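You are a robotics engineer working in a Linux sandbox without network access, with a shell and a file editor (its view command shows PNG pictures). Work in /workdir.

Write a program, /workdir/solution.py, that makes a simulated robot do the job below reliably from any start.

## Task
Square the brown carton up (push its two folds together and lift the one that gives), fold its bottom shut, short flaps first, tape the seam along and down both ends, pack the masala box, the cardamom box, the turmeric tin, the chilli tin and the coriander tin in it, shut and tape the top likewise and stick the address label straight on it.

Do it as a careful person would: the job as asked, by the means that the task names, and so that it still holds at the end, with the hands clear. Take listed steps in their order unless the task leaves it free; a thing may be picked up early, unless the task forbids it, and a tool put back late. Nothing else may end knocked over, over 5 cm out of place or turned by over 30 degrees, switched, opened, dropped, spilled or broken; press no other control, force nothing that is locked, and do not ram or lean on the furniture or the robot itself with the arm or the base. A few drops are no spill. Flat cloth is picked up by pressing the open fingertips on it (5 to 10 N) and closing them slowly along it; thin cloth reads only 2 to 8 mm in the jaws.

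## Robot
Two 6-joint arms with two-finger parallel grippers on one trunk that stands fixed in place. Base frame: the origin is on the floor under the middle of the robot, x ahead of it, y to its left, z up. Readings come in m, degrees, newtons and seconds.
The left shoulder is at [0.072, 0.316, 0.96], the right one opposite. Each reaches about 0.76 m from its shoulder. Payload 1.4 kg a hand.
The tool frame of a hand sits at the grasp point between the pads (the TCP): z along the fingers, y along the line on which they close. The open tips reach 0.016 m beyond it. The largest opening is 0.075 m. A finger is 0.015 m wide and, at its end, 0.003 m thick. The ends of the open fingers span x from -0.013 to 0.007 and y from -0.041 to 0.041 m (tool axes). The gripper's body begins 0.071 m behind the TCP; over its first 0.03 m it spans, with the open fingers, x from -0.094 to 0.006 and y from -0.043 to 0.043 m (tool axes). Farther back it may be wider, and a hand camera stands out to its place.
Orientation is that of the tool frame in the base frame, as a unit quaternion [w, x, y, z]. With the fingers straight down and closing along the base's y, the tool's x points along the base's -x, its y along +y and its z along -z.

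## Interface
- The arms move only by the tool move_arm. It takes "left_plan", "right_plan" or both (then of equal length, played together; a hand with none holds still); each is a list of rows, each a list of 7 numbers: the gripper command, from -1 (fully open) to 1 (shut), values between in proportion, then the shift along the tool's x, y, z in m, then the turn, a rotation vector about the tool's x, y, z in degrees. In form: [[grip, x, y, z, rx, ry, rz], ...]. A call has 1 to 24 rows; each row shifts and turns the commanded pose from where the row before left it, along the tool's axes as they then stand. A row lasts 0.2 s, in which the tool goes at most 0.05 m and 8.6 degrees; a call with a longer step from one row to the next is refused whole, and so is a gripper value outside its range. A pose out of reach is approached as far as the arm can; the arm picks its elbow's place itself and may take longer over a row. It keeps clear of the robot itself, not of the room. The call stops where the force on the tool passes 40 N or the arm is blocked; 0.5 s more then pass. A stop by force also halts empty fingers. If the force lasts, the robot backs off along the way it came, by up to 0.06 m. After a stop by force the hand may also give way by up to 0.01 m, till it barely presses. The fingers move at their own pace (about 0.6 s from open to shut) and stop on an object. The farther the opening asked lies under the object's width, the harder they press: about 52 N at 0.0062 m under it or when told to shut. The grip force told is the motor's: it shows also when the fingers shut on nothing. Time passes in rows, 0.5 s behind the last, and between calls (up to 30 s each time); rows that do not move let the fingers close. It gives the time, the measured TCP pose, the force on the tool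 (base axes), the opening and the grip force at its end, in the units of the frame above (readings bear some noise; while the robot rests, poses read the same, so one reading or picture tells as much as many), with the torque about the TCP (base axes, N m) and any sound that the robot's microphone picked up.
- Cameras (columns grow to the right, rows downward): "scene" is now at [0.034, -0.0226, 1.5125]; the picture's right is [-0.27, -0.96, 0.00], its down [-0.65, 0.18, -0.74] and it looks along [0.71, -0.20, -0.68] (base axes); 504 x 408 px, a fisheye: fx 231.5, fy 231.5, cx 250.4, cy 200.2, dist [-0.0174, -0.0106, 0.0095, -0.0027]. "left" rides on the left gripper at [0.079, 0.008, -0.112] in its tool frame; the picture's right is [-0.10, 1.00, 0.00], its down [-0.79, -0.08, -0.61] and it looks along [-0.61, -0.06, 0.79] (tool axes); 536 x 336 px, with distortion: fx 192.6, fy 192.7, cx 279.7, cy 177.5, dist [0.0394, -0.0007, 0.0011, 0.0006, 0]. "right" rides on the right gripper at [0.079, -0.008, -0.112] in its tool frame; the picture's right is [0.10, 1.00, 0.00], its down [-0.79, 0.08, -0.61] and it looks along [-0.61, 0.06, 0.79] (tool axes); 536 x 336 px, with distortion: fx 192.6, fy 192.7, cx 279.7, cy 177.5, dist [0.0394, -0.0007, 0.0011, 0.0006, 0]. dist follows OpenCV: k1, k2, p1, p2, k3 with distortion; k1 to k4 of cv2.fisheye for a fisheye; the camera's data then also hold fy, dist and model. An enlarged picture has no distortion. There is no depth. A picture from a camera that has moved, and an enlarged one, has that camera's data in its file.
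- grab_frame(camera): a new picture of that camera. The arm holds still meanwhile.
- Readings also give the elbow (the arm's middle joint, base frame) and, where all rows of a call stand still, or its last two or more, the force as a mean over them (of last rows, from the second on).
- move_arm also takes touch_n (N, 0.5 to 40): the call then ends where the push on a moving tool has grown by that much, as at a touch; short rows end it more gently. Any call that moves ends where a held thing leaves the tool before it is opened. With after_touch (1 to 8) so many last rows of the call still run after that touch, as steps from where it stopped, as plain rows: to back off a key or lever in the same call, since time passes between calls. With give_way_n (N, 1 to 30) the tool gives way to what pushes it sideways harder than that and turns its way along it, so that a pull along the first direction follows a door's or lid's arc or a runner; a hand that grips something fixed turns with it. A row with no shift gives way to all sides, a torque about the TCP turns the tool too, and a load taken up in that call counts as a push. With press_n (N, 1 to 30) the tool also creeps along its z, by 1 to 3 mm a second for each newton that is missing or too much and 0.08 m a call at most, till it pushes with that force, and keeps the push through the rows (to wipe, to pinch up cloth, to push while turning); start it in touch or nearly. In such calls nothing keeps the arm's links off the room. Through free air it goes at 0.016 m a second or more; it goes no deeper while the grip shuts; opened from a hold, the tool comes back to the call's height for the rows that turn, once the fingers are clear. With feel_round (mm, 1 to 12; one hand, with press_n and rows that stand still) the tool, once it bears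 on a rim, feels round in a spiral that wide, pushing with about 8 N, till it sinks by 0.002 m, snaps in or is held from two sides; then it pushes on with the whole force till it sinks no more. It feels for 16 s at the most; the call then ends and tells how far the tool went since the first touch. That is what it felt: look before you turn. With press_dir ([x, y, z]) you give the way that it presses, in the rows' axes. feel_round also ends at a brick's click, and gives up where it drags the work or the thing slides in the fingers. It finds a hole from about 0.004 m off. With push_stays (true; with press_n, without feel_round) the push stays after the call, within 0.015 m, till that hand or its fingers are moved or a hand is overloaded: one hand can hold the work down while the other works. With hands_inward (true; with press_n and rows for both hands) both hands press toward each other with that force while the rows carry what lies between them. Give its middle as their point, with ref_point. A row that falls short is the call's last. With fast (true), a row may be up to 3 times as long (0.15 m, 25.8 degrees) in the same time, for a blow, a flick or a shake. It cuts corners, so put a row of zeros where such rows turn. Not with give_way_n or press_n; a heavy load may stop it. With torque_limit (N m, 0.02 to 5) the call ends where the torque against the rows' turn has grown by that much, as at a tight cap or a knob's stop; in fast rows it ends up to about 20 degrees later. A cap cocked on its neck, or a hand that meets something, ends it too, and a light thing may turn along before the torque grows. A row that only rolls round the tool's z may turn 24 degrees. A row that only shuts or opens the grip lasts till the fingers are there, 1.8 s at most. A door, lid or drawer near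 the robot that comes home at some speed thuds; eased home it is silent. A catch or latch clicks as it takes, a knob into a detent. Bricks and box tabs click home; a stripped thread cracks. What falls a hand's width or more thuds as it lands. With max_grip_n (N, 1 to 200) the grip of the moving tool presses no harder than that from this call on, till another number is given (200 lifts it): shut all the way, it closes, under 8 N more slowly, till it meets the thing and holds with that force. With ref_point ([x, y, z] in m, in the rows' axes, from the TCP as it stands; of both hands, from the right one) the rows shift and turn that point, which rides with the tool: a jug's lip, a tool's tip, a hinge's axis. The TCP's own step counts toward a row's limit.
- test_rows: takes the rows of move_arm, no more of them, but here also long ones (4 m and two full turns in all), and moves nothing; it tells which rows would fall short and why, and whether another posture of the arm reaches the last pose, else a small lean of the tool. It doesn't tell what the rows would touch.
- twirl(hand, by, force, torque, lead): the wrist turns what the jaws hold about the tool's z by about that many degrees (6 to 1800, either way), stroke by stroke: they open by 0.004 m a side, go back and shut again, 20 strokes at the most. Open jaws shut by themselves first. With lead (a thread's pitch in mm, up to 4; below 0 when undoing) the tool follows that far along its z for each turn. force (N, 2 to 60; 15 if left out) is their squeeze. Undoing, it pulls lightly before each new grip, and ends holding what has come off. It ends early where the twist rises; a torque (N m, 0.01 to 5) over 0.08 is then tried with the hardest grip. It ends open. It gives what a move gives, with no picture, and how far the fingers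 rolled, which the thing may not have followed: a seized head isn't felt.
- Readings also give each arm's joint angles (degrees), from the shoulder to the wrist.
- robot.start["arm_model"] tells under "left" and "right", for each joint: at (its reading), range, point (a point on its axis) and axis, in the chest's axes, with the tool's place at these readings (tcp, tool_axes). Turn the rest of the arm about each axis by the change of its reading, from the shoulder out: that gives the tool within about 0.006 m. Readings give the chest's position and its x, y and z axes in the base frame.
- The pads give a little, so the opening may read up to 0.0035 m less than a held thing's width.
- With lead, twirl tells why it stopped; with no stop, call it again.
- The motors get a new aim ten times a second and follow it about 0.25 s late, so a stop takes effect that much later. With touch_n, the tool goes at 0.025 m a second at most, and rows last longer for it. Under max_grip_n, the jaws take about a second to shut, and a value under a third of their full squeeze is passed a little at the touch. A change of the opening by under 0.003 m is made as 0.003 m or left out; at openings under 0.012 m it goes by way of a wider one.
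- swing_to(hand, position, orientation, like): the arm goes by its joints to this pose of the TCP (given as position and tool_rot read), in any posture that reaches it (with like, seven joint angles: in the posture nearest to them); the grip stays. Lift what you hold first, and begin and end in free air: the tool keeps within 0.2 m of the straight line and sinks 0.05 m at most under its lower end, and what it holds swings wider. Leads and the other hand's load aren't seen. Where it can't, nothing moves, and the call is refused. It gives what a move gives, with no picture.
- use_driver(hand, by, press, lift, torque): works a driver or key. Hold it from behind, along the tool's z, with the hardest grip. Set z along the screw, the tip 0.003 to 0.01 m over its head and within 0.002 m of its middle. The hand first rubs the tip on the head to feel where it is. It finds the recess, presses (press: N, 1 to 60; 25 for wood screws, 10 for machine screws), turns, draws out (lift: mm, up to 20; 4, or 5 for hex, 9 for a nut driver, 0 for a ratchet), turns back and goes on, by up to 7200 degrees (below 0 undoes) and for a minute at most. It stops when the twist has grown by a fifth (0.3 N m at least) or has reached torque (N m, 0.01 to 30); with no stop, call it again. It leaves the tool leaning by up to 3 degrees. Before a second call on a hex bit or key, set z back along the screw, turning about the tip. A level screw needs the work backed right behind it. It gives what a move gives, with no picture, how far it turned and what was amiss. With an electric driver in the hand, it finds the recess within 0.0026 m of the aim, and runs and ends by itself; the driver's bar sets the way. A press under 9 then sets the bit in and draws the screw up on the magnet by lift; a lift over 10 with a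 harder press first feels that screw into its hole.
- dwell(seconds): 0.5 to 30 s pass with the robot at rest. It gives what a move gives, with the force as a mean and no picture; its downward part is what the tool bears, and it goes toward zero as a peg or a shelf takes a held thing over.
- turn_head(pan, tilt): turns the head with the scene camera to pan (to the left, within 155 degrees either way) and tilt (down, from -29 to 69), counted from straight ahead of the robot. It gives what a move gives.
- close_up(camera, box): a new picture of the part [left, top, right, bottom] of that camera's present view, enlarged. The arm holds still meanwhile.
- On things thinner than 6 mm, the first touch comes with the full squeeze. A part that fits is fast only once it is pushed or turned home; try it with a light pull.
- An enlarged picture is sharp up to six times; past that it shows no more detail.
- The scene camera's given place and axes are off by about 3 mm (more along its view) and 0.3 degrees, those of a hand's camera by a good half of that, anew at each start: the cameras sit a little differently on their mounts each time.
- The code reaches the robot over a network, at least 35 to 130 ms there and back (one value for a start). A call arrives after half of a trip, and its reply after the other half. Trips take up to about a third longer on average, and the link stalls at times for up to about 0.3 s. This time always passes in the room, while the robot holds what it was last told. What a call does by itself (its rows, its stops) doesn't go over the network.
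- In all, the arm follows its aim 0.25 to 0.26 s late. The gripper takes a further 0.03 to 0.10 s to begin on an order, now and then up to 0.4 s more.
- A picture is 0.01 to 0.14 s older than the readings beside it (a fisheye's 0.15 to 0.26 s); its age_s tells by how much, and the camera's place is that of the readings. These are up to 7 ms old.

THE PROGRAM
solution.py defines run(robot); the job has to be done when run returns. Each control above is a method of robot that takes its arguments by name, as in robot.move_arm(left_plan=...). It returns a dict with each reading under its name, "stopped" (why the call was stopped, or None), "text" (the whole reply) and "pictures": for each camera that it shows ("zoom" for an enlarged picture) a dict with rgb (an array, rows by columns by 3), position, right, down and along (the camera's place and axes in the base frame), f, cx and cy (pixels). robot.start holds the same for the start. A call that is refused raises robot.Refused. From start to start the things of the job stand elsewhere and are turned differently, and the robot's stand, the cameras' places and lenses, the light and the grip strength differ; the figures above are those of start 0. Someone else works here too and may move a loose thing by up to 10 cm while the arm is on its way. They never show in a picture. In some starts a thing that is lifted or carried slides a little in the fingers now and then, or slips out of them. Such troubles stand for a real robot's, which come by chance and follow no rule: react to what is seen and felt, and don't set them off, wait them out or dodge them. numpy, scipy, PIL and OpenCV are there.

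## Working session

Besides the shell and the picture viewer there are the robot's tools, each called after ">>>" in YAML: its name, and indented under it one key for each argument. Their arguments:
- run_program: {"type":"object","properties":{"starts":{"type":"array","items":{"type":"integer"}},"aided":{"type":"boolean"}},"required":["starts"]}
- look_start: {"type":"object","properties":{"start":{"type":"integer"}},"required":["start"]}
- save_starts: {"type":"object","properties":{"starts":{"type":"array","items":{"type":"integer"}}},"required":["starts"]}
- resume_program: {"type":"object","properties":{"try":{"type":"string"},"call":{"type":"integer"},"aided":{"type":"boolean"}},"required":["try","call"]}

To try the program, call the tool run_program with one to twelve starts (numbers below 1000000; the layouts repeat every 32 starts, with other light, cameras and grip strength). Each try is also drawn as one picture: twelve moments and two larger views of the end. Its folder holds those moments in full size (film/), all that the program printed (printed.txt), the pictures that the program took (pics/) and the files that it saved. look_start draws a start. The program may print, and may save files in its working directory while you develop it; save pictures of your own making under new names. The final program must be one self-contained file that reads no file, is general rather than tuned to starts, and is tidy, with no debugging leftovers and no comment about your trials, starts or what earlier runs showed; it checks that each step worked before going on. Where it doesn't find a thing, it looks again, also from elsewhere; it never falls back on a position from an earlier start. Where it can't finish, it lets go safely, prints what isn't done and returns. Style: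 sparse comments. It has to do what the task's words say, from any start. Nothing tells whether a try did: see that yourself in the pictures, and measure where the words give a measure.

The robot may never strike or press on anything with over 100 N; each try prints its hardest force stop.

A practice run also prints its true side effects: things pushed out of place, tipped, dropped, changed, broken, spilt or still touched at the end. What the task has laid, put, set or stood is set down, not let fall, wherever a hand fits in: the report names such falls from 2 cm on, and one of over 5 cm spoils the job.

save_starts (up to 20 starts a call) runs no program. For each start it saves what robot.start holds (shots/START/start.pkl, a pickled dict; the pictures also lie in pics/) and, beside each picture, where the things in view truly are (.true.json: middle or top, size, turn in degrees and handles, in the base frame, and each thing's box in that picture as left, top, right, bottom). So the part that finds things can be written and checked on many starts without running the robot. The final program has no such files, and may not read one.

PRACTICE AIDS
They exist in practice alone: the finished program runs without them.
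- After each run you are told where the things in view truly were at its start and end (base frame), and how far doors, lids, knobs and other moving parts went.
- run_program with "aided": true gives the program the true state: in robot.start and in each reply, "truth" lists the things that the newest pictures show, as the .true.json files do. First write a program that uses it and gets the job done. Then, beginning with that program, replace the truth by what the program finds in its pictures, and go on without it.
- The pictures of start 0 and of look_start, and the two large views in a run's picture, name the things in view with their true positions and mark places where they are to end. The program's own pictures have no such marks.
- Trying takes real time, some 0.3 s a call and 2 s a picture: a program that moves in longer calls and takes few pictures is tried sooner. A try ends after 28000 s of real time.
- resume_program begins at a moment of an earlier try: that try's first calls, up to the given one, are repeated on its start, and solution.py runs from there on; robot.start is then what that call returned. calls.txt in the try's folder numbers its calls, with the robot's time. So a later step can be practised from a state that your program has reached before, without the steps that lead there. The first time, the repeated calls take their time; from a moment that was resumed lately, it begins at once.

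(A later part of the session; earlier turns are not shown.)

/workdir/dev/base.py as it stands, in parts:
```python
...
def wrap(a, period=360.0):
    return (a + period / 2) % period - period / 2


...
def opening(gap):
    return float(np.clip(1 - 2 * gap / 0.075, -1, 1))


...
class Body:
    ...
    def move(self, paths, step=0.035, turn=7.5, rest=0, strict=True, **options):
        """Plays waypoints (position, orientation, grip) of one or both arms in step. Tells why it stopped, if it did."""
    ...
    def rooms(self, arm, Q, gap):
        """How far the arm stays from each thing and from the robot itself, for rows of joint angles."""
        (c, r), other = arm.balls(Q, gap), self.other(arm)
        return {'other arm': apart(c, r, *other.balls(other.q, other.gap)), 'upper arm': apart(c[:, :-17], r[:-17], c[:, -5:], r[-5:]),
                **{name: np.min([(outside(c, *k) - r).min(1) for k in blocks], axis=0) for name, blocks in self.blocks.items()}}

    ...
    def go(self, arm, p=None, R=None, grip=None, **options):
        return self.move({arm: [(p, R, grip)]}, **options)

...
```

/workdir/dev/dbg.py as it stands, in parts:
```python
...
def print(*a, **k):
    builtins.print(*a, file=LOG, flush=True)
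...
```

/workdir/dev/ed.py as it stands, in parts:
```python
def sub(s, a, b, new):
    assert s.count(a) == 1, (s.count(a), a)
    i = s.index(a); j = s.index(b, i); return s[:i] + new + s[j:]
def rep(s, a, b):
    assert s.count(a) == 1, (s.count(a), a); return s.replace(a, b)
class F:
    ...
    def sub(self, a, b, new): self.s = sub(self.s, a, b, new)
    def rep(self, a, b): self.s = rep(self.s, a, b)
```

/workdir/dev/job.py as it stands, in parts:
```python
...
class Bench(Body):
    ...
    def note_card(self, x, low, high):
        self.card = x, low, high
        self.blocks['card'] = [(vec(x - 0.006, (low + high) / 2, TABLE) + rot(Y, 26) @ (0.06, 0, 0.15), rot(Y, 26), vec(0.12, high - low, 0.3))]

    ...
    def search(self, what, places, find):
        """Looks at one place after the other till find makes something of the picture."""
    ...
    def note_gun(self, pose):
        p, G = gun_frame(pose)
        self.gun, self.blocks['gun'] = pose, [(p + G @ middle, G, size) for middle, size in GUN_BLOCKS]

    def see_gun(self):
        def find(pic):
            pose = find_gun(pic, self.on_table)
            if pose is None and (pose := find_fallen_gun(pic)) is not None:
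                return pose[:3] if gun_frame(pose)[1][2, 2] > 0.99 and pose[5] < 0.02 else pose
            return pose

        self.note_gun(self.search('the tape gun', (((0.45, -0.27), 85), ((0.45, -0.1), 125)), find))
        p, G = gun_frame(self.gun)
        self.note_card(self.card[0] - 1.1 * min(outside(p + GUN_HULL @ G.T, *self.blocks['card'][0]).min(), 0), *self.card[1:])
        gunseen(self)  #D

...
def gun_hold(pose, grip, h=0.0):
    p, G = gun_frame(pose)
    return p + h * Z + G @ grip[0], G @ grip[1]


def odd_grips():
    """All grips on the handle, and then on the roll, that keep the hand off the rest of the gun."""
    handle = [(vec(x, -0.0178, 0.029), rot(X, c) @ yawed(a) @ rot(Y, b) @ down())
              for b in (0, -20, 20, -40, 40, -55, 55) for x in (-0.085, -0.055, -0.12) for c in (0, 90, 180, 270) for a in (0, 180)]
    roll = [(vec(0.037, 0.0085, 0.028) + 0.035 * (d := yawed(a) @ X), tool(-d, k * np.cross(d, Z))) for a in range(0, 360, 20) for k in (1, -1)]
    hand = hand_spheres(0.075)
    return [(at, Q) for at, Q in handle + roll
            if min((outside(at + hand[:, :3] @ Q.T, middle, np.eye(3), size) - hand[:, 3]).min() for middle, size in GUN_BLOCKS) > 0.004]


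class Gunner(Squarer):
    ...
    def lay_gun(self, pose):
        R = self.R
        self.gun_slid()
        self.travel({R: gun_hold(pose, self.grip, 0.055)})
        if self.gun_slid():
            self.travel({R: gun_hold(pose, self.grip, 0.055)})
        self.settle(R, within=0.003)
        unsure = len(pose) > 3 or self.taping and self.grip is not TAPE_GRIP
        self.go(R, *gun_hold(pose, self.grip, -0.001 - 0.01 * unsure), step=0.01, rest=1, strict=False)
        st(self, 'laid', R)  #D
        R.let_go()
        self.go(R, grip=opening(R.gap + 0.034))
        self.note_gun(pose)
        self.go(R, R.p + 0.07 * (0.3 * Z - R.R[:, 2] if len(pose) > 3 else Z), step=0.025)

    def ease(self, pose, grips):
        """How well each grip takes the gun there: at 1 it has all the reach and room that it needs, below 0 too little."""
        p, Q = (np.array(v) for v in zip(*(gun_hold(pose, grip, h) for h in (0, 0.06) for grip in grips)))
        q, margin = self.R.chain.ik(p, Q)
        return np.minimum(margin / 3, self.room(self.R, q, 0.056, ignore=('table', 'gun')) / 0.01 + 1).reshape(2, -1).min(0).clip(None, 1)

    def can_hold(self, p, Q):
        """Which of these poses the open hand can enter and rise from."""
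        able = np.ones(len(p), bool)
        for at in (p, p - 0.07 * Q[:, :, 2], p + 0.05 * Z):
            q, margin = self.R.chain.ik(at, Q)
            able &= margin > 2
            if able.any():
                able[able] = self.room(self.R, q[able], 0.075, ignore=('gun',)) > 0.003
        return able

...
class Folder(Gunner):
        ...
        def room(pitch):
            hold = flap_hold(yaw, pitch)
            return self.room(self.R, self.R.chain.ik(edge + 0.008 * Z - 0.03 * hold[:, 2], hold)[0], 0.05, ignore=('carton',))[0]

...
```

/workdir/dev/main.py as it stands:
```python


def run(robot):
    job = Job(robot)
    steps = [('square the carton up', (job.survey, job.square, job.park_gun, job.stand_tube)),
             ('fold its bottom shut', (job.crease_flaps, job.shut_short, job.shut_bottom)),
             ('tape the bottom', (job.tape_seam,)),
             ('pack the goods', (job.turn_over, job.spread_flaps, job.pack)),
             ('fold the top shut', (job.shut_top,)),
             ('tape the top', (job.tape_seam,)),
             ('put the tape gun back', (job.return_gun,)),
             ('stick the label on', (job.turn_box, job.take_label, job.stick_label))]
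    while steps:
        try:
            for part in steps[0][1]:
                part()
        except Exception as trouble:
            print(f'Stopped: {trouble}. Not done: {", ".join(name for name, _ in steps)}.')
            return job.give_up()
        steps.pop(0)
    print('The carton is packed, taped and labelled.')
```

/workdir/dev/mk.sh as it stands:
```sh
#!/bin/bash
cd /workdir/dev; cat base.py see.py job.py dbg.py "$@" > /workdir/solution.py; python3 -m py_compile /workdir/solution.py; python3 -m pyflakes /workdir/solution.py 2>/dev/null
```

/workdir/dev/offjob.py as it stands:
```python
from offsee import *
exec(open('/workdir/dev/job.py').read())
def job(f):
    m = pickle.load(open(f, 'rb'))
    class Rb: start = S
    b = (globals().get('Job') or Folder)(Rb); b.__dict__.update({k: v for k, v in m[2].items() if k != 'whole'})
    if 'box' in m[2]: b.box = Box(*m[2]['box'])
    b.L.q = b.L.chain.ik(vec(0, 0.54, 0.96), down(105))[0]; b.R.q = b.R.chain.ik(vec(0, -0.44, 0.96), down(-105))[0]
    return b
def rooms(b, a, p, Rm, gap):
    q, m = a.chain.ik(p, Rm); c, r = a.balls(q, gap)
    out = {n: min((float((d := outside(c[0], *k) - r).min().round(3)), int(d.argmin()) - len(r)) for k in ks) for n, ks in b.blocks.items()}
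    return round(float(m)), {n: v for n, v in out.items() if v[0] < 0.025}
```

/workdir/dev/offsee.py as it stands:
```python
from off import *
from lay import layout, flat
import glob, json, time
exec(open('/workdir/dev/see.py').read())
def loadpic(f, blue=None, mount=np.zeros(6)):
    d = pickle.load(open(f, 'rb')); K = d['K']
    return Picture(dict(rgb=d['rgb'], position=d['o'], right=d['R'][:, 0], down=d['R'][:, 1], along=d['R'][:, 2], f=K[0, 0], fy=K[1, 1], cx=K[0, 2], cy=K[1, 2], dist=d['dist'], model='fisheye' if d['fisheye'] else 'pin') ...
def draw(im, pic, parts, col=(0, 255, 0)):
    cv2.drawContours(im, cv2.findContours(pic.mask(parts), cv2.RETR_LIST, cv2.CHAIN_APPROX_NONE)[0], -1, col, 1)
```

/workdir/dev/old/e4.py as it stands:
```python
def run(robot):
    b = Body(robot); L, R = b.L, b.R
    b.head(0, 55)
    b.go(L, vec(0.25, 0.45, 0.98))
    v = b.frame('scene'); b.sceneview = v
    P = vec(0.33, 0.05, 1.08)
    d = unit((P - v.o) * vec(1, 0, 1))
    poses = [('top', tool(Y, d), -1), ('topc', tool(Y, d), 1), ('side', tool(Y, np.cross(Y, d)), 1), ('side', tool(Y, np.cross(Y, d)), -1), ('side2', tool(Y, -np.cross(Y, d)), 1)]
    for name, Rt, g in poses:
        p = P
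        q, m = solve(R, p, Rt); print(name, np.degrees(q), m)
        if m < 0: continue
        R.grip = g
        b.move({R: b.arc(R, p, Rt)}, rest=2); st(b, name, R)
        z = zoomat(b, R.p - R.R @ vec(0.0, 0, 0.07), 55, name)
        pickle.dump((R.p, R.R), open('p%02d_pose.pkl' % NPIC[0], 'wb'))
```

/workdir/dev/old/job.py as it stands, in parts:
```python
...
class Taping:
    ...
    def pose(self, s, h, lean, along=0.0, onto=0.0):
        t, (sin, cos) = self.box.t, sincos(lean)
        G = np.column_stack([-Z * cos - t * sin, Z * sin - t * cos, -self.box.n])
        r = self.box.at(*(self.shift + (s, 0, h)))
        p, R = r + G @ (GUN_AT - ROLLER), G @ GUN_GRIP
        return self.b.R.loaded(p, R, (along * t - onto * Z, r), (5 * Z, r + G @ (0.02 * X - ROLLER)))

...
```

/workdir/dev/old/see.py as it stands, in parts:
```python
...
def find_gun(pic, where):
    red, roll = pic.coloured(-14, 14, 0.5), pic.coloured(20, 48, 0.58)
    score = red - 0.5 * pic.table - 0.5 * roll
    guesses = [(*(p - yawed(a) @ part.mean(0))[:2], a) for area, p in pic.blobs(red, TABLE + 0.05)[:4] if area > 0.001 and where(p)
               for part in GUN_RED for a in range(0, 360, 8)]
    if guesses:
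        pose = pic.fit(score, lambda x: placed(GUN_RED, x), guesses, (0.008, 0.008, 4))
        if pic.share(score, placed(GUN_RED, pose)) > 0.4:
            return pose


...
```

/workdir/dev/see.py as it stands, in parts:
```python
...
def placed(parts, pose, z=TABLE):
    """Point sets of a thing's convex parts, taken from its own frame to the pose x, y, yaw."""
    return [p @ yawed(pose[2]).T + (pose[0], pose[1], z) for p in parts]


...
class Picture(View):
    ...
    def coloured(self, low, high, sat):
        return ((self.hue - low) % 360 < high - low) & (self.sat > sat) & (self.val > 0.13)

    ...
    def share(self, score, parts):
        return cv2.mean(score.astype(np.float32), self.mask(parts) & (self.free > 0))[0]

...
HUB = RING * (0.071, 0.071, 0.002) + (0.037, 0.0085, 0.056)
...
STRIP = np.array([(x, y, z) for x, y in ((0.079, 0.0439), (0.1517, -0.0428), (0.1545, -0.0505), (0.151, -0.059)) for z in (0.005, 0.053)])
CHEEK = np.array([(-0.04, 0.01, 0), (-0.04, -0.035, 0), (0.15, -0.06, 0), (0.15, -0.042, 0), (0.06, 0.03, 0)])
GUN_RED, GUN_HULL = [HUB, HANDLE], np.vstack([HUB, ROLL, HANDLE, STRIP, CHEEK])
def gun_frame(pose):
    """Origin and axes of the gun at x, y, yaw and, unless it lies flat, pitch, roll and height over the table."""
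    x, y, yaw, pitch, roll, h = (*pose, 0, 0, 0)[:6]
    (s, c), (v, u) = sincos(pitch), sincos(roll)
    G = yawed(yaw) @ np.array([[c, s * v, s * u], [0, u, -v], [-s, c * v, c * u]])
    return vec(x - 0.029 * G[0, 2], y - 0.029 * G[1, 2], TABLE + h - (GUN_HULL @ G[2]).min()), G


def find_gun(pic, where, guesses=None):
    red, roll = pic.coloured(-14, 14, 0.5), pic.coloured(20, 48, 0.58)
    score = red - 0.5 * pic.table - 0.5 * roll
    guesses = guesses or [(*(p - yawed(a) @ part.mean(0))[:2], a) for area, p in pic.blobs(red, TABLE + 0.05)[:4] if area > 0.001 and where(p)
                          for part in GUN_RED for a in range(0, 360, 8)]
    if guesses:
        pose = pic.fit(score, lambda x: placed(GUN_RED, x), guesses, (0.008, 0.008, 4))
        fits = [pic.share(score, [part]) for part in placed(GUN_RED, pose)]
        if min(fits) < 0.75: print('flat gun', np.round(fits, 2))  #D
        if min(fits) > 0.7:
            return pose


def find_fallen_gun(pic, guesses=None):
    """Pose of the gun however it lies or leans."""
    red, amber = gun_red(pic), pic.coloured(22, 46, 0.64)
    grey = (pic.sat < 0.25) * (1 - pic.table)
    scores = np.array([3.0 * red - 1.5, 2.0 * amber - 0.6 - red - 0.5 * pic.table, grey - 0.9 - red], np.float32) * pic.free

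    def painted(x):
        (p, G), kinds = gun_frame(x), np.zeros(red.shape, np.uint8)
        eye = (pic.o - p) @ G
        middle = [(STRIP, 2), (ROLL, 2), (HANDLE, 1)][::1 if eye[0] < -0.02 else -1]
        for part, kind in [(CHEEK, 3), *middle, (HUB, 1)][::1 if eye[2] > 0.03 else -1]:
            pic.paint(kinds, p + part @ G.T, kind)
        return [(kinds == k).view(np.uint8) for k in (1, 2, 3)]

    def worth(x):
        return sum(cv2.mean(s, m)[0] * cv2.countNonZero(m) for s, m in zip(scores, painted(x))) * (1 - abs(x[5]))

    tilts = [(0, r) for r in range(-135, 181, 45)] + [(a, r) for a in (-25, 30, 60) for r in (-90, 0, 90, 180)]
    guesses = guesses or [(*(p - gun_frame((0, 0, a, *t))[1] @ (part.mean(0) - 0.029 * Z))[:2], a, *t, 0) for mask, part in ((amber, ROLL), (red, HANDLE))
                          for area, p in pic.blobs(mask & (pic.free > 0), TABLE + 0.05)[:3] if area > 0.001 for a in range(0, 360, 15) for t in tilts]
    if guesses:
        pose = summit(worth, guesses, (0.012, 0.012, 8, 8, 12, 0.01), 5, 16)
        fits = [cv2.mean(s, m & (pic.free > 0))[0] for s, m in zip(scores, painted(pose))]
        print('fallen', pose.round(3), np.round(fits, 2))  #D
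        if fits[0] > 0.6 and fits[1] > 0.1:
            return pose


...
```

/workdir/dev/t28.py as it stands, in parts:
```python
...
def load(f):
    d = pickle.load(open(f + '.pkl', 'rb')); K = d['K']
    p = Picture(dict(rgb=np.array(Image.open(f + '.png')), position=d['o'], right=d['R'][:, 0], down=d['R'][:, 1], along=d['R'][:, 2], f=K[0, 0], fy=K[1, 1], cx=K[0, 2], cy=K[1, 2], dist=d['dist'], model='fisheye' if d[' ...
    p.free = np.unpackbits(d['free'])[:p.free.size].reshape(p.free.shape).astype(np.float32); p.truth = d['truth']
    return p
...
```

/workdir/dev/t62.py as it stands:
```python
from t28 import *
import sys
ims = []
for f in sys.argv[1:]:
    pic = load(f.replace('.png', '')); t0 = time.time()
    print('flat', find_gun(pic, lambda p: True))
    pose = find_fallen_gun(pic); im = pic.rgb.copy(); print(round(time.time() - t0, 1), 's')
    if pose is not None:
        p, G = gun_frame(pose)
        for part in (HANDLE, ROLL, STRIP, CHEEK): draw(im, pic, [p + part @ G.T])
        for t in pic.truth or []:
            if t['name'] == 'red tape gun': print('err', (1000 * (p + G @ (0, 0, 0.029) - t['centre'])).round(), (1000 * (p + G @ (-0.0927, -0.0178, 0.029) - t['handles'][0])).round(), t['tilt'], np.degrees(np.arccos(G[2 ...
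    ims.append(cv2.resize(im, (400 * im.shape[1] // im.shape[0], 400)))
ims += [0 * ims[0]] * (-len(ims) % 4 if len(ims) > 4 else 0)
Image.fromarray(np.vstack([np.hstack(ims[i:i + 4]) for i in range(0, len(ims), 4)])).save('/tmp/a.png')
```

View /tmp/a.png

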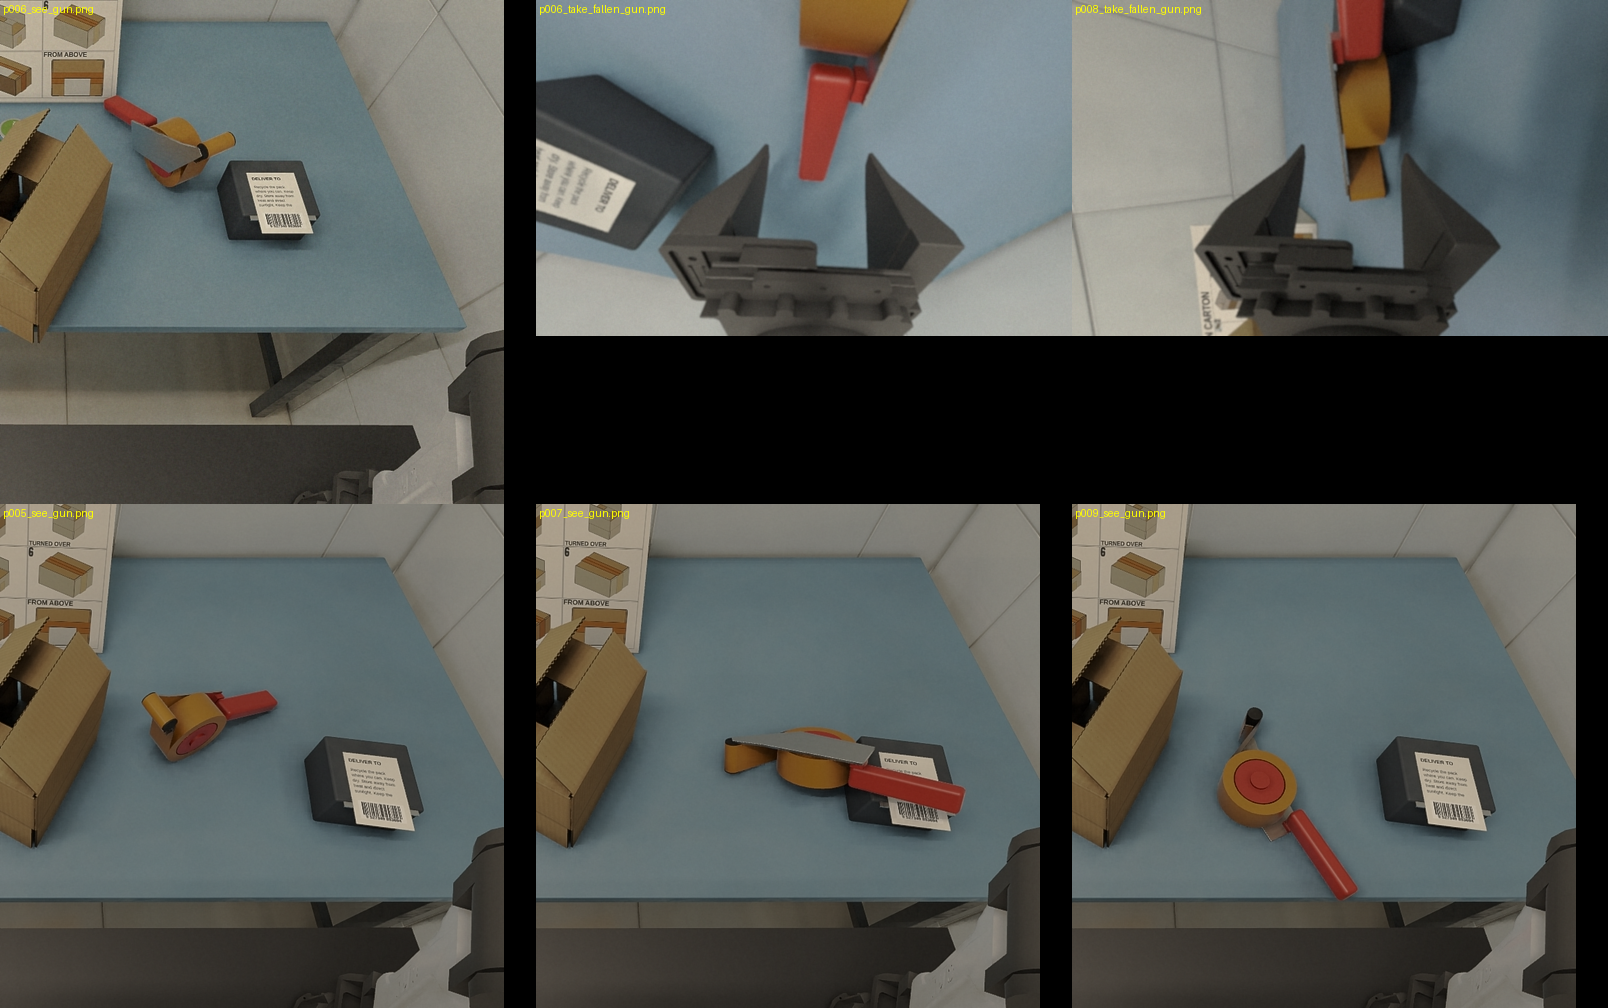

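```bash
cd /workdir/dev; python3 - <<'EOF'
from t28 import *
for f, pts in (('109_start109/p006_see_gun', [(160,145),(185,130),(180,176),(225,138),(122,108),(60,230),(20,250),(300,80)]), ('110_start104/p007_see_gun', [(270,243),(275,275),(200,258),(30,220),(70,260),(300,120)]), ('110_start104/p005_see_gun', [(200,205),(165,245),(158,207)])):
    p = load('/workdir/runs/' + f); print([(round(float(p.hue[v,u])), round(float(p.sat[v,u]),2), round(float(p.val[v,u]),2), round(float(p.table[v,u]),1)) for u,v in pts])
EOF
```

```text
[(208, 0.09, 0.31, 0.0), (38, 0.67, 0.43, 0.0), (29, 0.66, 0.28, 0.0), (39, 0.67, 0.44, 0.0), (5, 0.64, 0.44, 0.0), (42, 0.36, 0.4, 0.0), (44, 0.36, 0.42, 0.0), (205, 0.3, 0.44, 1.0)]
[(212, 0.1, 0.37, 0.0), (37, 0.78, 0.39, 0.0), (34, 0.72, 0.38, 0.0), (39, 0.4, 0.4, 0.0), (34, 0.4, 0.25, 0.0), (206, 0.31, 0.44, 1.0)]
[(38, 0.69, 0.43, 0.0), (27, 0.47, 0.29, 0.0), (39, 0.62, 0.46, 0.0)]
```

```bash
cd /workdir/dev; python3 - <<'EOF'
from ed import *
with F('see.py') as f:
    f.sub("        fits = [pic.share(score, [part]) for part in placed(GUN_RED, pose)]", "            return pose\n\n\ndef find_fallen", "        if pic.share(score, placed(GUN_RED, pose)) > 0.4:\n")
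    f.rep("(-0.04, -0.035, 0), (0.15, -0.06, 0), (0.15, -0.042, 0), (0.06, 0.03, 0)])", "(-0.04, -0.033, 0), (0.15, -0.06, 0), (0.15, -0.044, 0), (0.045, 0.018, 0)])")
    f.rep('''pic.coloured(22, 46, 0.64)
    grey = (pic.sat < 0.25) * (1 - pic.table)
''', '''pic.coloured(20, 46, 0.55)
    grey = (pic.sat < 0.18) & (pic.val > 0.15)
''')
    f.rep("2.0 * amber - 0.6 - red - 0.5 * pic.table, grey - 0.9 - red]", "1.8 * amber - 0.4 - red - 0.7 * pic.table, grey - 0.7 - red]")
    f.rep("[(CHEEK, 3), *middle, (HUB, 1)]", "[(CHEEK, 3), (HUB - 0.052 * Z, 1), *middle, (HUB, 1)]")
    f.rep("if fits[0] > 0.6 and fits[1] > 0.1:", "if fits[0] > 0.6 and fits[1] > 0.2:")
    f.rep("        print('fallen', pose.round(3), np.round(fits, 2))  #D", "        if abs(pose[3:5]).max() > 9 or fits[0] < 0.8: print('fallen', pose.round(3), np.round(fits, 2))  #D")
with F('job.py') as f:
    f.sub("            pose = find_gun(pic, self.on_table)\n            if pose is None and", "        self.note_gun(self.search('the tape gun'", '''            pose = find_fallen_gun(pic)
            return find_gun(pic, self.on_table) if pose is None or gun_frame(pose)[1][2, 2] > 0.97 and pose[5] < 0.05 else pose

''')
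    f.rep('''        self.go(R, grip=opening(R.gap + 0.034))
        self.note_gun(pose)
        self.go(R, R.p + 0.07 * (0.3 * Z - R.R[:, 2] if len(pose) > 3 else Z), step=0.025)
''', '''        self.note_gun(pose)
        if len(pose) > 3:
            return self.let_tip(pose)
        self.go(R, grip=opening(0.056))
        self.go(R, R.p + 0.07 * Z, step=0.025)

    def let_tip(self, pose):
        """The open hand sinks with the gun, so that the lower finger comes free."""
        R = self.R
        fall = (gun_hold(pose, self.grip)[0] - gun_hold(pose[:3], self.grip)[0])[2] * (abs(pose[4]) < 70)
        low = R.p - np.clip(self.rooms(R, R.q, 0.075)['table'][0] - 0.003, 0, max(fall, 0)) * Z
        self.move({R: [(None, None, opening(R.gap + 0.01)), (low, None, -1)]}, step=0.008, rest=2, strict=False)
        self.go(R, low - 0.07 * R.R[:, 2], step=0.012)
''')
    f.rep("for b in (0, -20, 20, -40, 40, -55, 55) for x in (-0.085, -0.055, -0.12)", "for b in (0, -20, 20, -40, 40, -55, 55) for x in (-0.07, -0.05, -0.095, -0.12)")
    f.rep("able[able] = self.room(self.R, q[able], 0.075, ignore=('gun',)) > 0.003", "able[able] = self.room(self.R, q[able], 0.075, ignore=('gun',)) > 0.001")
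EOF
./mk.sh e4.py; python3 t62.py ../runs/109_start109/p00[67]*.png ../runs/110_start104/p00[579]*.png ../runs/108_start105/p034*.png; cat > t64.py <<'EOF'
from t28 import *
import glob
fs = sorted(glob.glob('/workdir/runs/*/p003_see_tools.png'))[::2] + sorted(glob.glob('/workdir/runs/10[78]*/p0[2-9]*_see_tools.png'))[::2]
out = []
for f in fs:
    pic = load(f[:-4]); a = find_fallen_gun(pic); b = find_gun(pic, lambda p: True)
    if a is None or b is None: print(f, a, b); continue
    out.append(np.r_[1000 * (a[:2] - b[:2]), wrap(a[2] - b[2]), a[3:5], 1000 * a[5]])
out = np.array(out); print(len(out), np.percentile(out, (0, 5, 50, 95, 100), axis=0).round(1))
EOF
python3 t64.py
```

```text
flat None
fallen [  0.65   -0.216 204.8   -23.6   -84.75    0.   ] [ 0.95  0.5  -0.15]
2.5 s
flat None
fallen [  0.647  -0.216 203.7   -24.3   -84.      0.001] [ 0.78  0.38 -0.08]
2.0 s
flat None
fallen [  0.494  -0.271 118.45  -25.    -91.5    -0.005] [ 1.46  0.59 -0.59]
2.6 s
flat [ 0.427 -0.42  54.625]
fallen [   0.398   -0.391   70.8      7.75  -141.75     0.002] [1.37 0.84 0.28]
2.2 s
flat [ 0.353 -0.249 24.25 ]
2.4 s
flat [  0.803  -0.215 161.15 ]
fallen [  0.669  -0.198 184.2    26.    -89.25   -0.001] [ 1.36  1.14 -0.13]
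2.0 s
fallen [  0.682  -0.057   5.6    49.2   114.     -0.015] [-1.5  -0.07  0.22]
/workdir/runs/081_start56/p003_see_tools.png None None
fallen [  0.67   -0.198 183.5    24.3   -88.5    -0.002] [ 1.39  1.07 -0.04]
38 [[-134.5   -6.7   -4.4    0.1  -88.5  -19.4]
 [ -11.2   -4.6   -4.1    1.    -6.8  -14.5]
 [  -1.8    0.1   -1.2    4.    -1.1   -5. ]
 [   4.7    8.3    1.     8.4    2.1    0.1]
 [   6.2   18.6   21.9   24.3    6.     1.2]]
```

View /tmp/a.png

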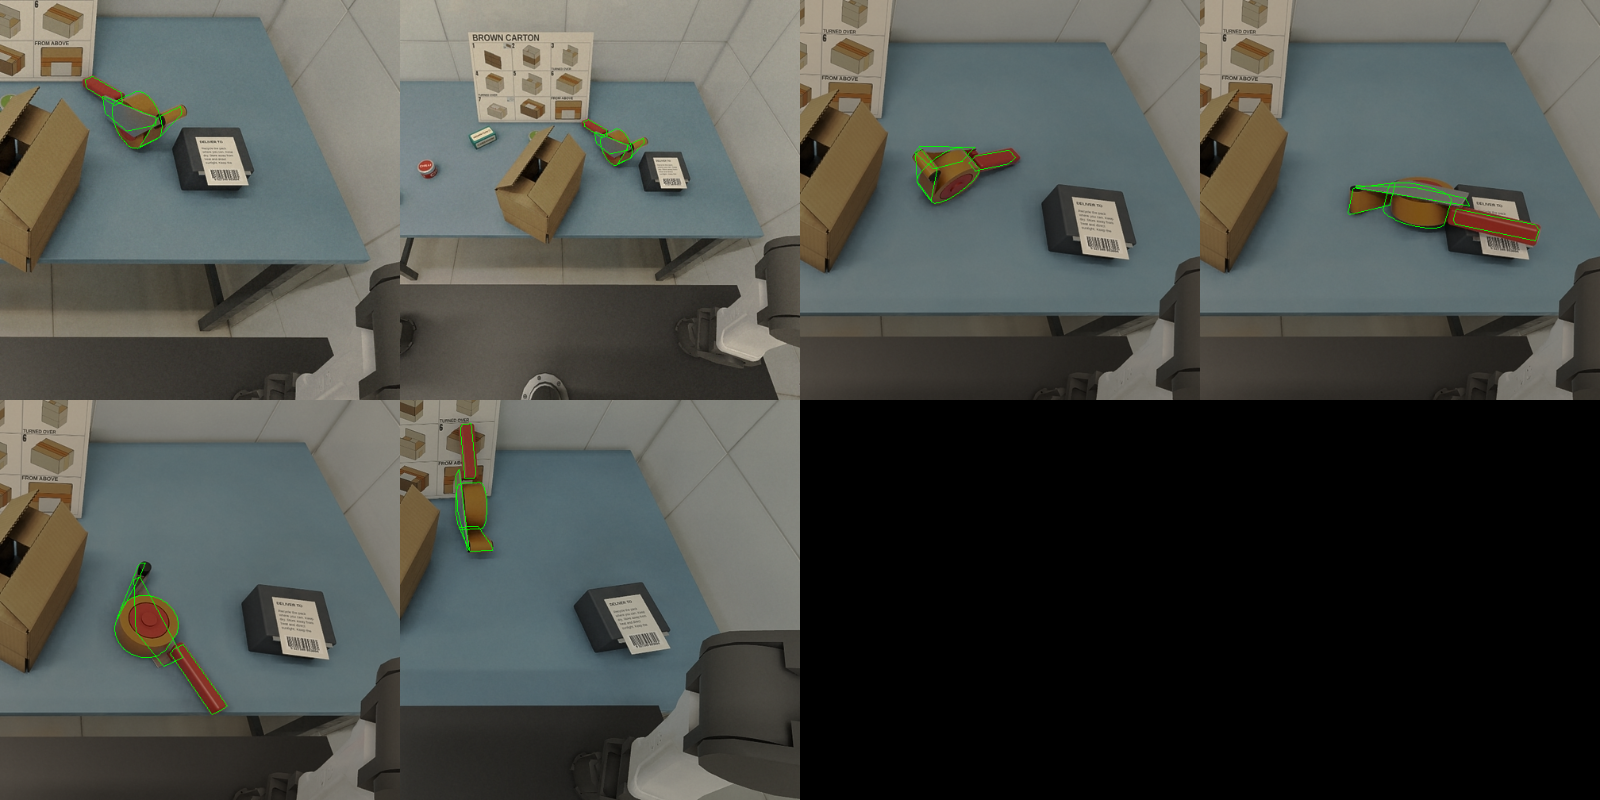

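```bash
cd /workdir/dev; sed -i 's/\[2, 2\] > 0.97 and/[2, 2] > 0.95 and/' job.py; ./mk.sh e4.py
```

```text
(no output)
```

>>> resume_program:
  try: "108_start109"
  call: 234

```text
start 109: the program ran to its end; ended at 839 s after 28 calls; force stops 0; side effects: none; picture: runs/111_start109/film.png
truly, at the start (base frame, m): brown carton middle [0.515, 0.125, 0.742], turned -90.0 degrees; masala box middle [0.437, 0.509, 0.758], turned 112.0 degrees; brown carton inside top [0.47, 0.125, 0.818], turned -90.0 degrees; cardamom box middle [0.701, 0.23, 0.758], turned 124.0 degrees; turmeric tin middle [0.415, 0.367, 0.76], turned -147.0 degrees; chilli tin middle [0.555, 0.395, 0.76], turned -81.0 degrees; coriander tin middle [0.689, 0.036, 0.76], turned -8.0 degrees; address label middle [0.505, -0.38, 0.815], turned -90.0 degrees; label feeder middle [0.531, -0.38, 0.777], turned -90.0 degrees; red tape gun middle [0.538, -0.231, 0.769], turned 2.0 degrees; brown carton right bottom flap middle [0.43, -0.06, 0.744], turned to -0.0 degrees (shut 90.0, open 0.0); brown carton back bottom flap middle [0.426, -0.025, 0.751], turned to 0.0 degrees (shut 90.0, open 0.0)
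truly, at the end (base frame, m): brown carton middle [0.477, 0.075, 0.866], turned 152.0 degrees; masala box middle [0.437, 0.509, 0.758], turned 112.0 degrees; brown carton inside top [0.441, 0.007, 0.911], turned 152.0 degrees; cardamom box middle [0.701, 0.23, 0.758], turned 124.0 degrees; turmeric tin middle [0.373, 0.618, 0.76], turned -113.0 degrees; chilli tin middle [0.555, 0.395, 0.76], turned -81.0 degrees; coriander tin middle [0.689, 0.036, 0.76], turned -8.0 degrees; address label middle [0.505, -0.38, 0.815], turned -90.0 degrees
truly, parts that move: brown carton right bottom flap turns from 90 (shut) to 0 (open) degrees: -0 at the start, -0 to 97.4 on the way, 97.3 at the end; brown carton back bottom flap turns from 90 (shut) to 0 (open) degrees: 0 at the start, 0 to 46.4 on the way, 46.3 at the end; brown carton front bottom flap turns from 90 (shut) to 0 (open) degrees: 45.8 at the start, 45.6 to 45.8 on the way, 45.6 at the end; brown carton left bottom flap turns from 90 (shut) to 0 (open) degrees: 96.3 at the start, 96.3 to 96.3 on the way, 96.3 at the end; brown carton right wall turns from 90 (shut) to 0 (open) degrees: 87.4 at the start, 87.4 to 87.4 on the way, 87.4 at the end; brown carton right top flap turns from 90 (shut) to 0 (open) degrees: 0.3 at the start, 0.3 to 0.3 on the way, 0.3 at the end; brown carton back wall turns from 90 (shut) to 0 (open) degrees: 92.6 at the start, 92.6 to 92.6 on the way, 92.6 at the end; brown carton left top flap turns from 90 (shut) to 0 (open) degrees: -1.2 at the start, -1.2 to -1.1 on the way, -1.1 at the end
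```

>>> resume_program:
  try: "108_start104"
  call: 269

```text
start 104: the program ran to its end; ended at 667 s after 19 calls; force stops 0; side effects: none; picture: runs/112_start104/film.png
truly, at the start (base frame, m): brown carton middle [0.387, 0.043, 0.742], turned -80.0 degrees; masala box middle [0.401, 0.398, 0.758], turned -156.0 degrees; brown carton inside top [0.343, 0.035, 0.818], turned -80.0 degrees; cardamom box middle [0.584, 0.302, 0.758], turned 114.0 degrees; turmeric tin middle [0.489, 0.234, 0.76], turned -144.0 degrees; chilli tin middle [0.385, 0.303, 0.76], turned -52.0 degrees; coriander tin middle [0.598, 0.011, 0.76], turned -5.0 degrees; address label middle [0.361, -0.486, 0.815], turned -98.0 degrees; brown carton back bottom flap middle [0.325, -0.12, 0.751], turned to 0.0 degrees (shut 90.0, open 0.0); brown carton back wall middle [0.413, -0.105, 0.751], turned to 178.0 degrees (shut 90.0, open 0.0); brown carton front bottom flap middle [0.299, 0.027, 0.742], turned to 0.0 degrees (shut 90.0, open 0.0); brown carton left bottom flap middle [0.297, 0.063, 0.748], turned to 0.0 degrees (shut 90.0, open 0.0); brown carton left wall middle [0.381, 0.077, 0.748], turned to 2.0 degrees (shut 90.0, open 0.0); brown carton back top flap middle [0.5, -0.089, 0.751], turned to 0.0 degrees (shut 90.0, open 0.0); brown carton front top flap middle [0.474, 0.058, 0.742], turned to 0.0 degrees (shut 90.0, open 0.0); brown carton left top flap middle [0.464, 0.092, 0.748], turned to 0.0 degrees (shut 90.0, open 0.0)
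truly, at the end (base frame, m): brown carton middle [0.476, 0.074, 0.866], turned 151.0 degrees; masala box middle [0.401, 0.398, 0.758], turned -156.0 degrees; brown carton inside top [0.439, 0.007, 0.911], turned 151.0 degrees; cardamom box middle [0.471, 0.529, 0.758], turned 32.0 degrees; turmeric tin middle [0.353, 0.544, 0.76], turned -96.0 degrees; chilli tin middle [0.293, 0.451, 0.76], turned -19.0 degrees; coriander tin middle [0.527, 0.379, 0.76], turned 33.0 degrees; address label middle [0.361, -0.486, 0.815], turned -98.0 degrees; label feeder middle [0.386, -0.49, 0.777], turned -98.0 degrees
truly, parts that move: brown carton back bottom flap turns from 90 (shut) to 0 (open) degrees: 0 at the start, 0 to 45.3 on the way, 45.2 at the end; brown carton back wall turns from 90 (shut) to 0 (open) degrees: 178 at the start, 92.6 to 178 on the way, 92.6 at the end; brown carton front bottom flap turns from 90 (shut) to 0 (open) degrees: 0 at the start, 0 to 46 on the way, 45.9 at the end; brown carton left bottom flap turns from 90 (shut) to 0 (open) degrees: 0 at the start, 0 to 95.1 on the way, 95.1 at the end; brown carton left wall turns from 90 (shut) to 0 (open) degrees: 2 at the start, 2 to 87.4 on the way, 87.4 at the end; brown carton back top flap turns from 90 (shut) to 0 (open) degrees: 0 at the start, 0 to 0.8 on the way, 0.7 at the end; brown carton front top flap turns from 90 (shut) to 0 (open) degrees: 0 at the start, 0 to 0 on the way, 0 at the end; brown carton left top flap turns from 90 (shut) to 0 (open) degrees: 0 at the start, -0.3 to 0 on the way, -0.3 at the end
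```

```bash
cd /workdir; for r in "111 109" "112 104"; do ./lg1 $r . 170 | grep -v "^same\|gun hover\| gun r\|laid r\|pinch\|steered\|AGAIN\|dropped"; done
```

```text
resumed after shut_bottom 0.0008
== drop 0
seen box [ 0.435 0.008 152. 0. 90. 90. 45.75 52.5 ]
seen box [ 0.436 0.005 152.75 0. 90. 90. 45.75 55. ]
seen box [ 0.437 0.009 152.875 0. 90. 90. 46.5 52.5 ]
fallen [ 0.447 -0.258 198.15 -6.1 183. -0.004] [0.86 0.82 0.2 ]
FAILED the tape gun has fallen out of reach
resumed after shut_bottom 0.0008
== drop 4
 [t=657.8] heard: thud
seen box [ 0.435 0.007 151.85 0. 90. 90. 46.5 52.5 ]
fallen [ 0.453 -0.351 152.4 -6.5 189. -0.009] [0.68 0.85 0.25]
FAILED the tape gun has fallen out of reach
```

```bash
cd /workdir/dev; cat > t63.py <<'EOF'
from offjob import *
def mm(v): return ','.join('%d' % round(1000 * x) for x in v)
import offjob; offjob.mm = mm
for f, pose in (('108_start109/mark_234', (0.447, -0.258, 198.15, -6.1, 183, -0.004)), ('108_start104/mark_269', (0.453, -0.351, 152.4, -6.5, 189, -0.009))):
    b = job(f'/workdir/runs/{f}_shut_bottom.pkl'); b.note_card(*b.card); b.note_gun(np.array(pose))
    for g in odd_grips():
        p, Q = gun_hold(b.gun, g)
        if Q[2, 2] < -0.3 and g[0][0] == -0.07: print(mm(g[0]), g[1][:, 2].round(1), g[1][:, 0].round(1), mm(p), rooms(b, b.R, p, Q, 0.075))
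EOF
python3 t63.py | sed "s/'gun': ([^)]*)//"
```

```text
-70,-18,29 [0. 0. 1.] [ 1.  0. -0.] 519,-253,758 (3, {'table': (0.001, -108), 'feeder': (0.014, -71), })
-70,-18,29 [0.3 0.  0.9] [-0.9  0.   0.3] 519,-253,758 (-54, {'table': (0.001, -111), 'feeder': (0.007, -72), })
-70,-18,29 [-0.3  0.   0.9] [0.9 0.  0.3] 519,-253,758 (28, {'table': (0.001, -110), 'feeder': (0.008, -71), })
-70,-18,29 [0.3 0.  0.9] [ 0.9  0.  -0.3] 519,-253,758 (-13, {'table': (0.001, -108), 'feeder': (0.009, -71), })
-70,-18,29 [0.6 0.  0.8] [-0.8  0.   0.6] 519,-253,758 (-57, {'table': (0.002, -111), 'feeder': (0.008, -66), })
-70,-18,29 [0.6 0.  0.8] [ 0.8  0.  -0.6] 519,-253,758 (-28, {'table': (-0.004, -56), 'trunk': (0.018, -3), 'feeder': (0.008, -67), })
-70,-18,29 [0.8 0.  0.6] [-0.6  0.   0.8] 519,-253,758 (-60, {'table': (-0.002, -22), 'trunk': (0.021, -3), 'feeder': (0.007, -70), })
-70,-18,29 [0. 0. 1.] [ 1.  0. -0.] 507,-399,757 (-7, {'table': (-0.004, -108), })
-70,-18,29 [0.3 0.  0.9] [-0.9  0.   0.3] 507,-399,757 (-44, {'table': (-0.004, -111), 'feeder': (0.014, -74), })
-70,-18,29 [-0.3  0.   0.9] [0.9 0.  0.3] 507,-399,757 (25, {'table': (-0.004, -110), 'feeder': (0.02, -71), })
-70,-18,29 [0.3 0.  0.9] [ 0.9  0.  -0.3] 507,-399,757 (-15, {'table': (-0.003, -108), 'feeder': (-0.01, -69), })
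-70,-18,29 [0.6 0.  0.8] [-0.8  0.   0.6] 507,-399,757 (-46, {'table': (-0.002, -111), 'feeder': (-0.013, -70), })
-70,-18,29 [0.6 0.  0.8] [ 0.8  0.  -0.6] 507,-399,757 (-29, {'table': (-0.01, -56), 'trunk': (0.017, -3), 'feeder': (-0.025, -59), })
-70,-18,29 [0.8 0.  0.6] [-0.6  0.   0.8] 507,-399,757 (-48, {'table': (-0.003, -22), 'trunk': (0.02, -3), 'feeder': (-0.011, -70), })
```

```bash
cd /workdir/dev; wc -l base.py see.py job.py main.py; cat upto mk.sh mkfinal.sh; cat e4.py; ls /workdir/runs | tail -20
```

```text
   394 base.py
   442 see.py
  1540 job.py
    21 main.py
  2397 total
#!/bin/bash
# usage: upto STAGE [tags to look at]
cd /workdir/dev; echo "LAST = '$1'; PEEK = '$2'.split()" > /tmp/last.py; ./mk.sh e1.py /tmp/last.py
#!/bin/bash
cd /workdir/dev; cat base.py see.py job.py dbg.py "$@" > /workdir/solution.py; python3 -m py_compile /workdir/solution.py; python3 -m pyflakes /workdir/solution.py 2>/dev/null
#!/bin/bash
cd /workdir/dev; cat base.py see.py job.py main.py | grep -v '#D$' > ${1:-/workdir/solution.py}; python3 -m py_compile ${1:-/workdir/solution.py}; python3 -m pyflakes ${1:-/workdir/solution.py} 2>/dev/null; wc ${1:-/workdir/solution.py}
def partway(b, pose, share):
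    R = b.R
    way = b.route(R, R.chain.ik(*pose)[0], R.gap)
    Q = np.vstack([np.linspace(u, v, 2 + int(np.abs(v - u).max() / 0.1))[1:] for u, v in zip(way, way[1:])])
    Q = Q[:max(1, int(share * len(Q)))]
    b.move({R: list(zip(*R.chain.fk(Q)[:2]))}, step=0.045, turn=8.4)
def drop(b, k):
    R = b.R
    b.take_gun(TAPE_GRIP); b.shift = np.zeros(3)
    side = b.gun_pose(-0.06, 0.04, 0); side = (side[0] - 0.16 * b.box.n + (TABLE + OVER - b.box.c[2]) * Z, side[1])
    far, near = b.gun_pose(-0.15, 0.02, 0), b.gun_pose(0.145, 0.05, 10)
    if k == 0: partway(b, side, 0.8)
    if k == 1: b.travel({R: side}); partway(b, far, 0.45)
    if k == 2: b.travel({R: far})
    if k == 3: b.travel({R: near})
    if k == 4: b.travel({R: near}); partway(b, gun_hold(b.park, TAPE_GRIP, 0.055), 0.35)
    R.let_go(); b.go(R, grip=opening(0.03), strict=False, rest=6)
    raise Upset('dropped')
def run(robot):
    b = Job(robot); resume(b)
    for k in ((0, 4, 1, 3, 2) if b.edge > 0.3 else (4, 3, 1, 2, 0) if b.edge > 0.2 else (1, 2, 3, 4, 0)):
        print('== drop', k)
        try:
            b.place_box(TAPING[0], 0.03, 6); b.bring_gun(b.park)
            b.attempt(drop, b, k)
            b.see_box(b.box.c[2], (90, 90, 50, 50))
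            b.bring_gun(b.park)
        except Failed as e:
            print('FAILED', e); return
104_start105
104_start106
104_start107
104_start108
105_start104
105_start106
105_start108
106_start103
107_start104
107_start105
107_start106
107_start107
108_start104
108_start105
108_start106
108_start109
109_start109
110_start104
111_start109
112_start104
```

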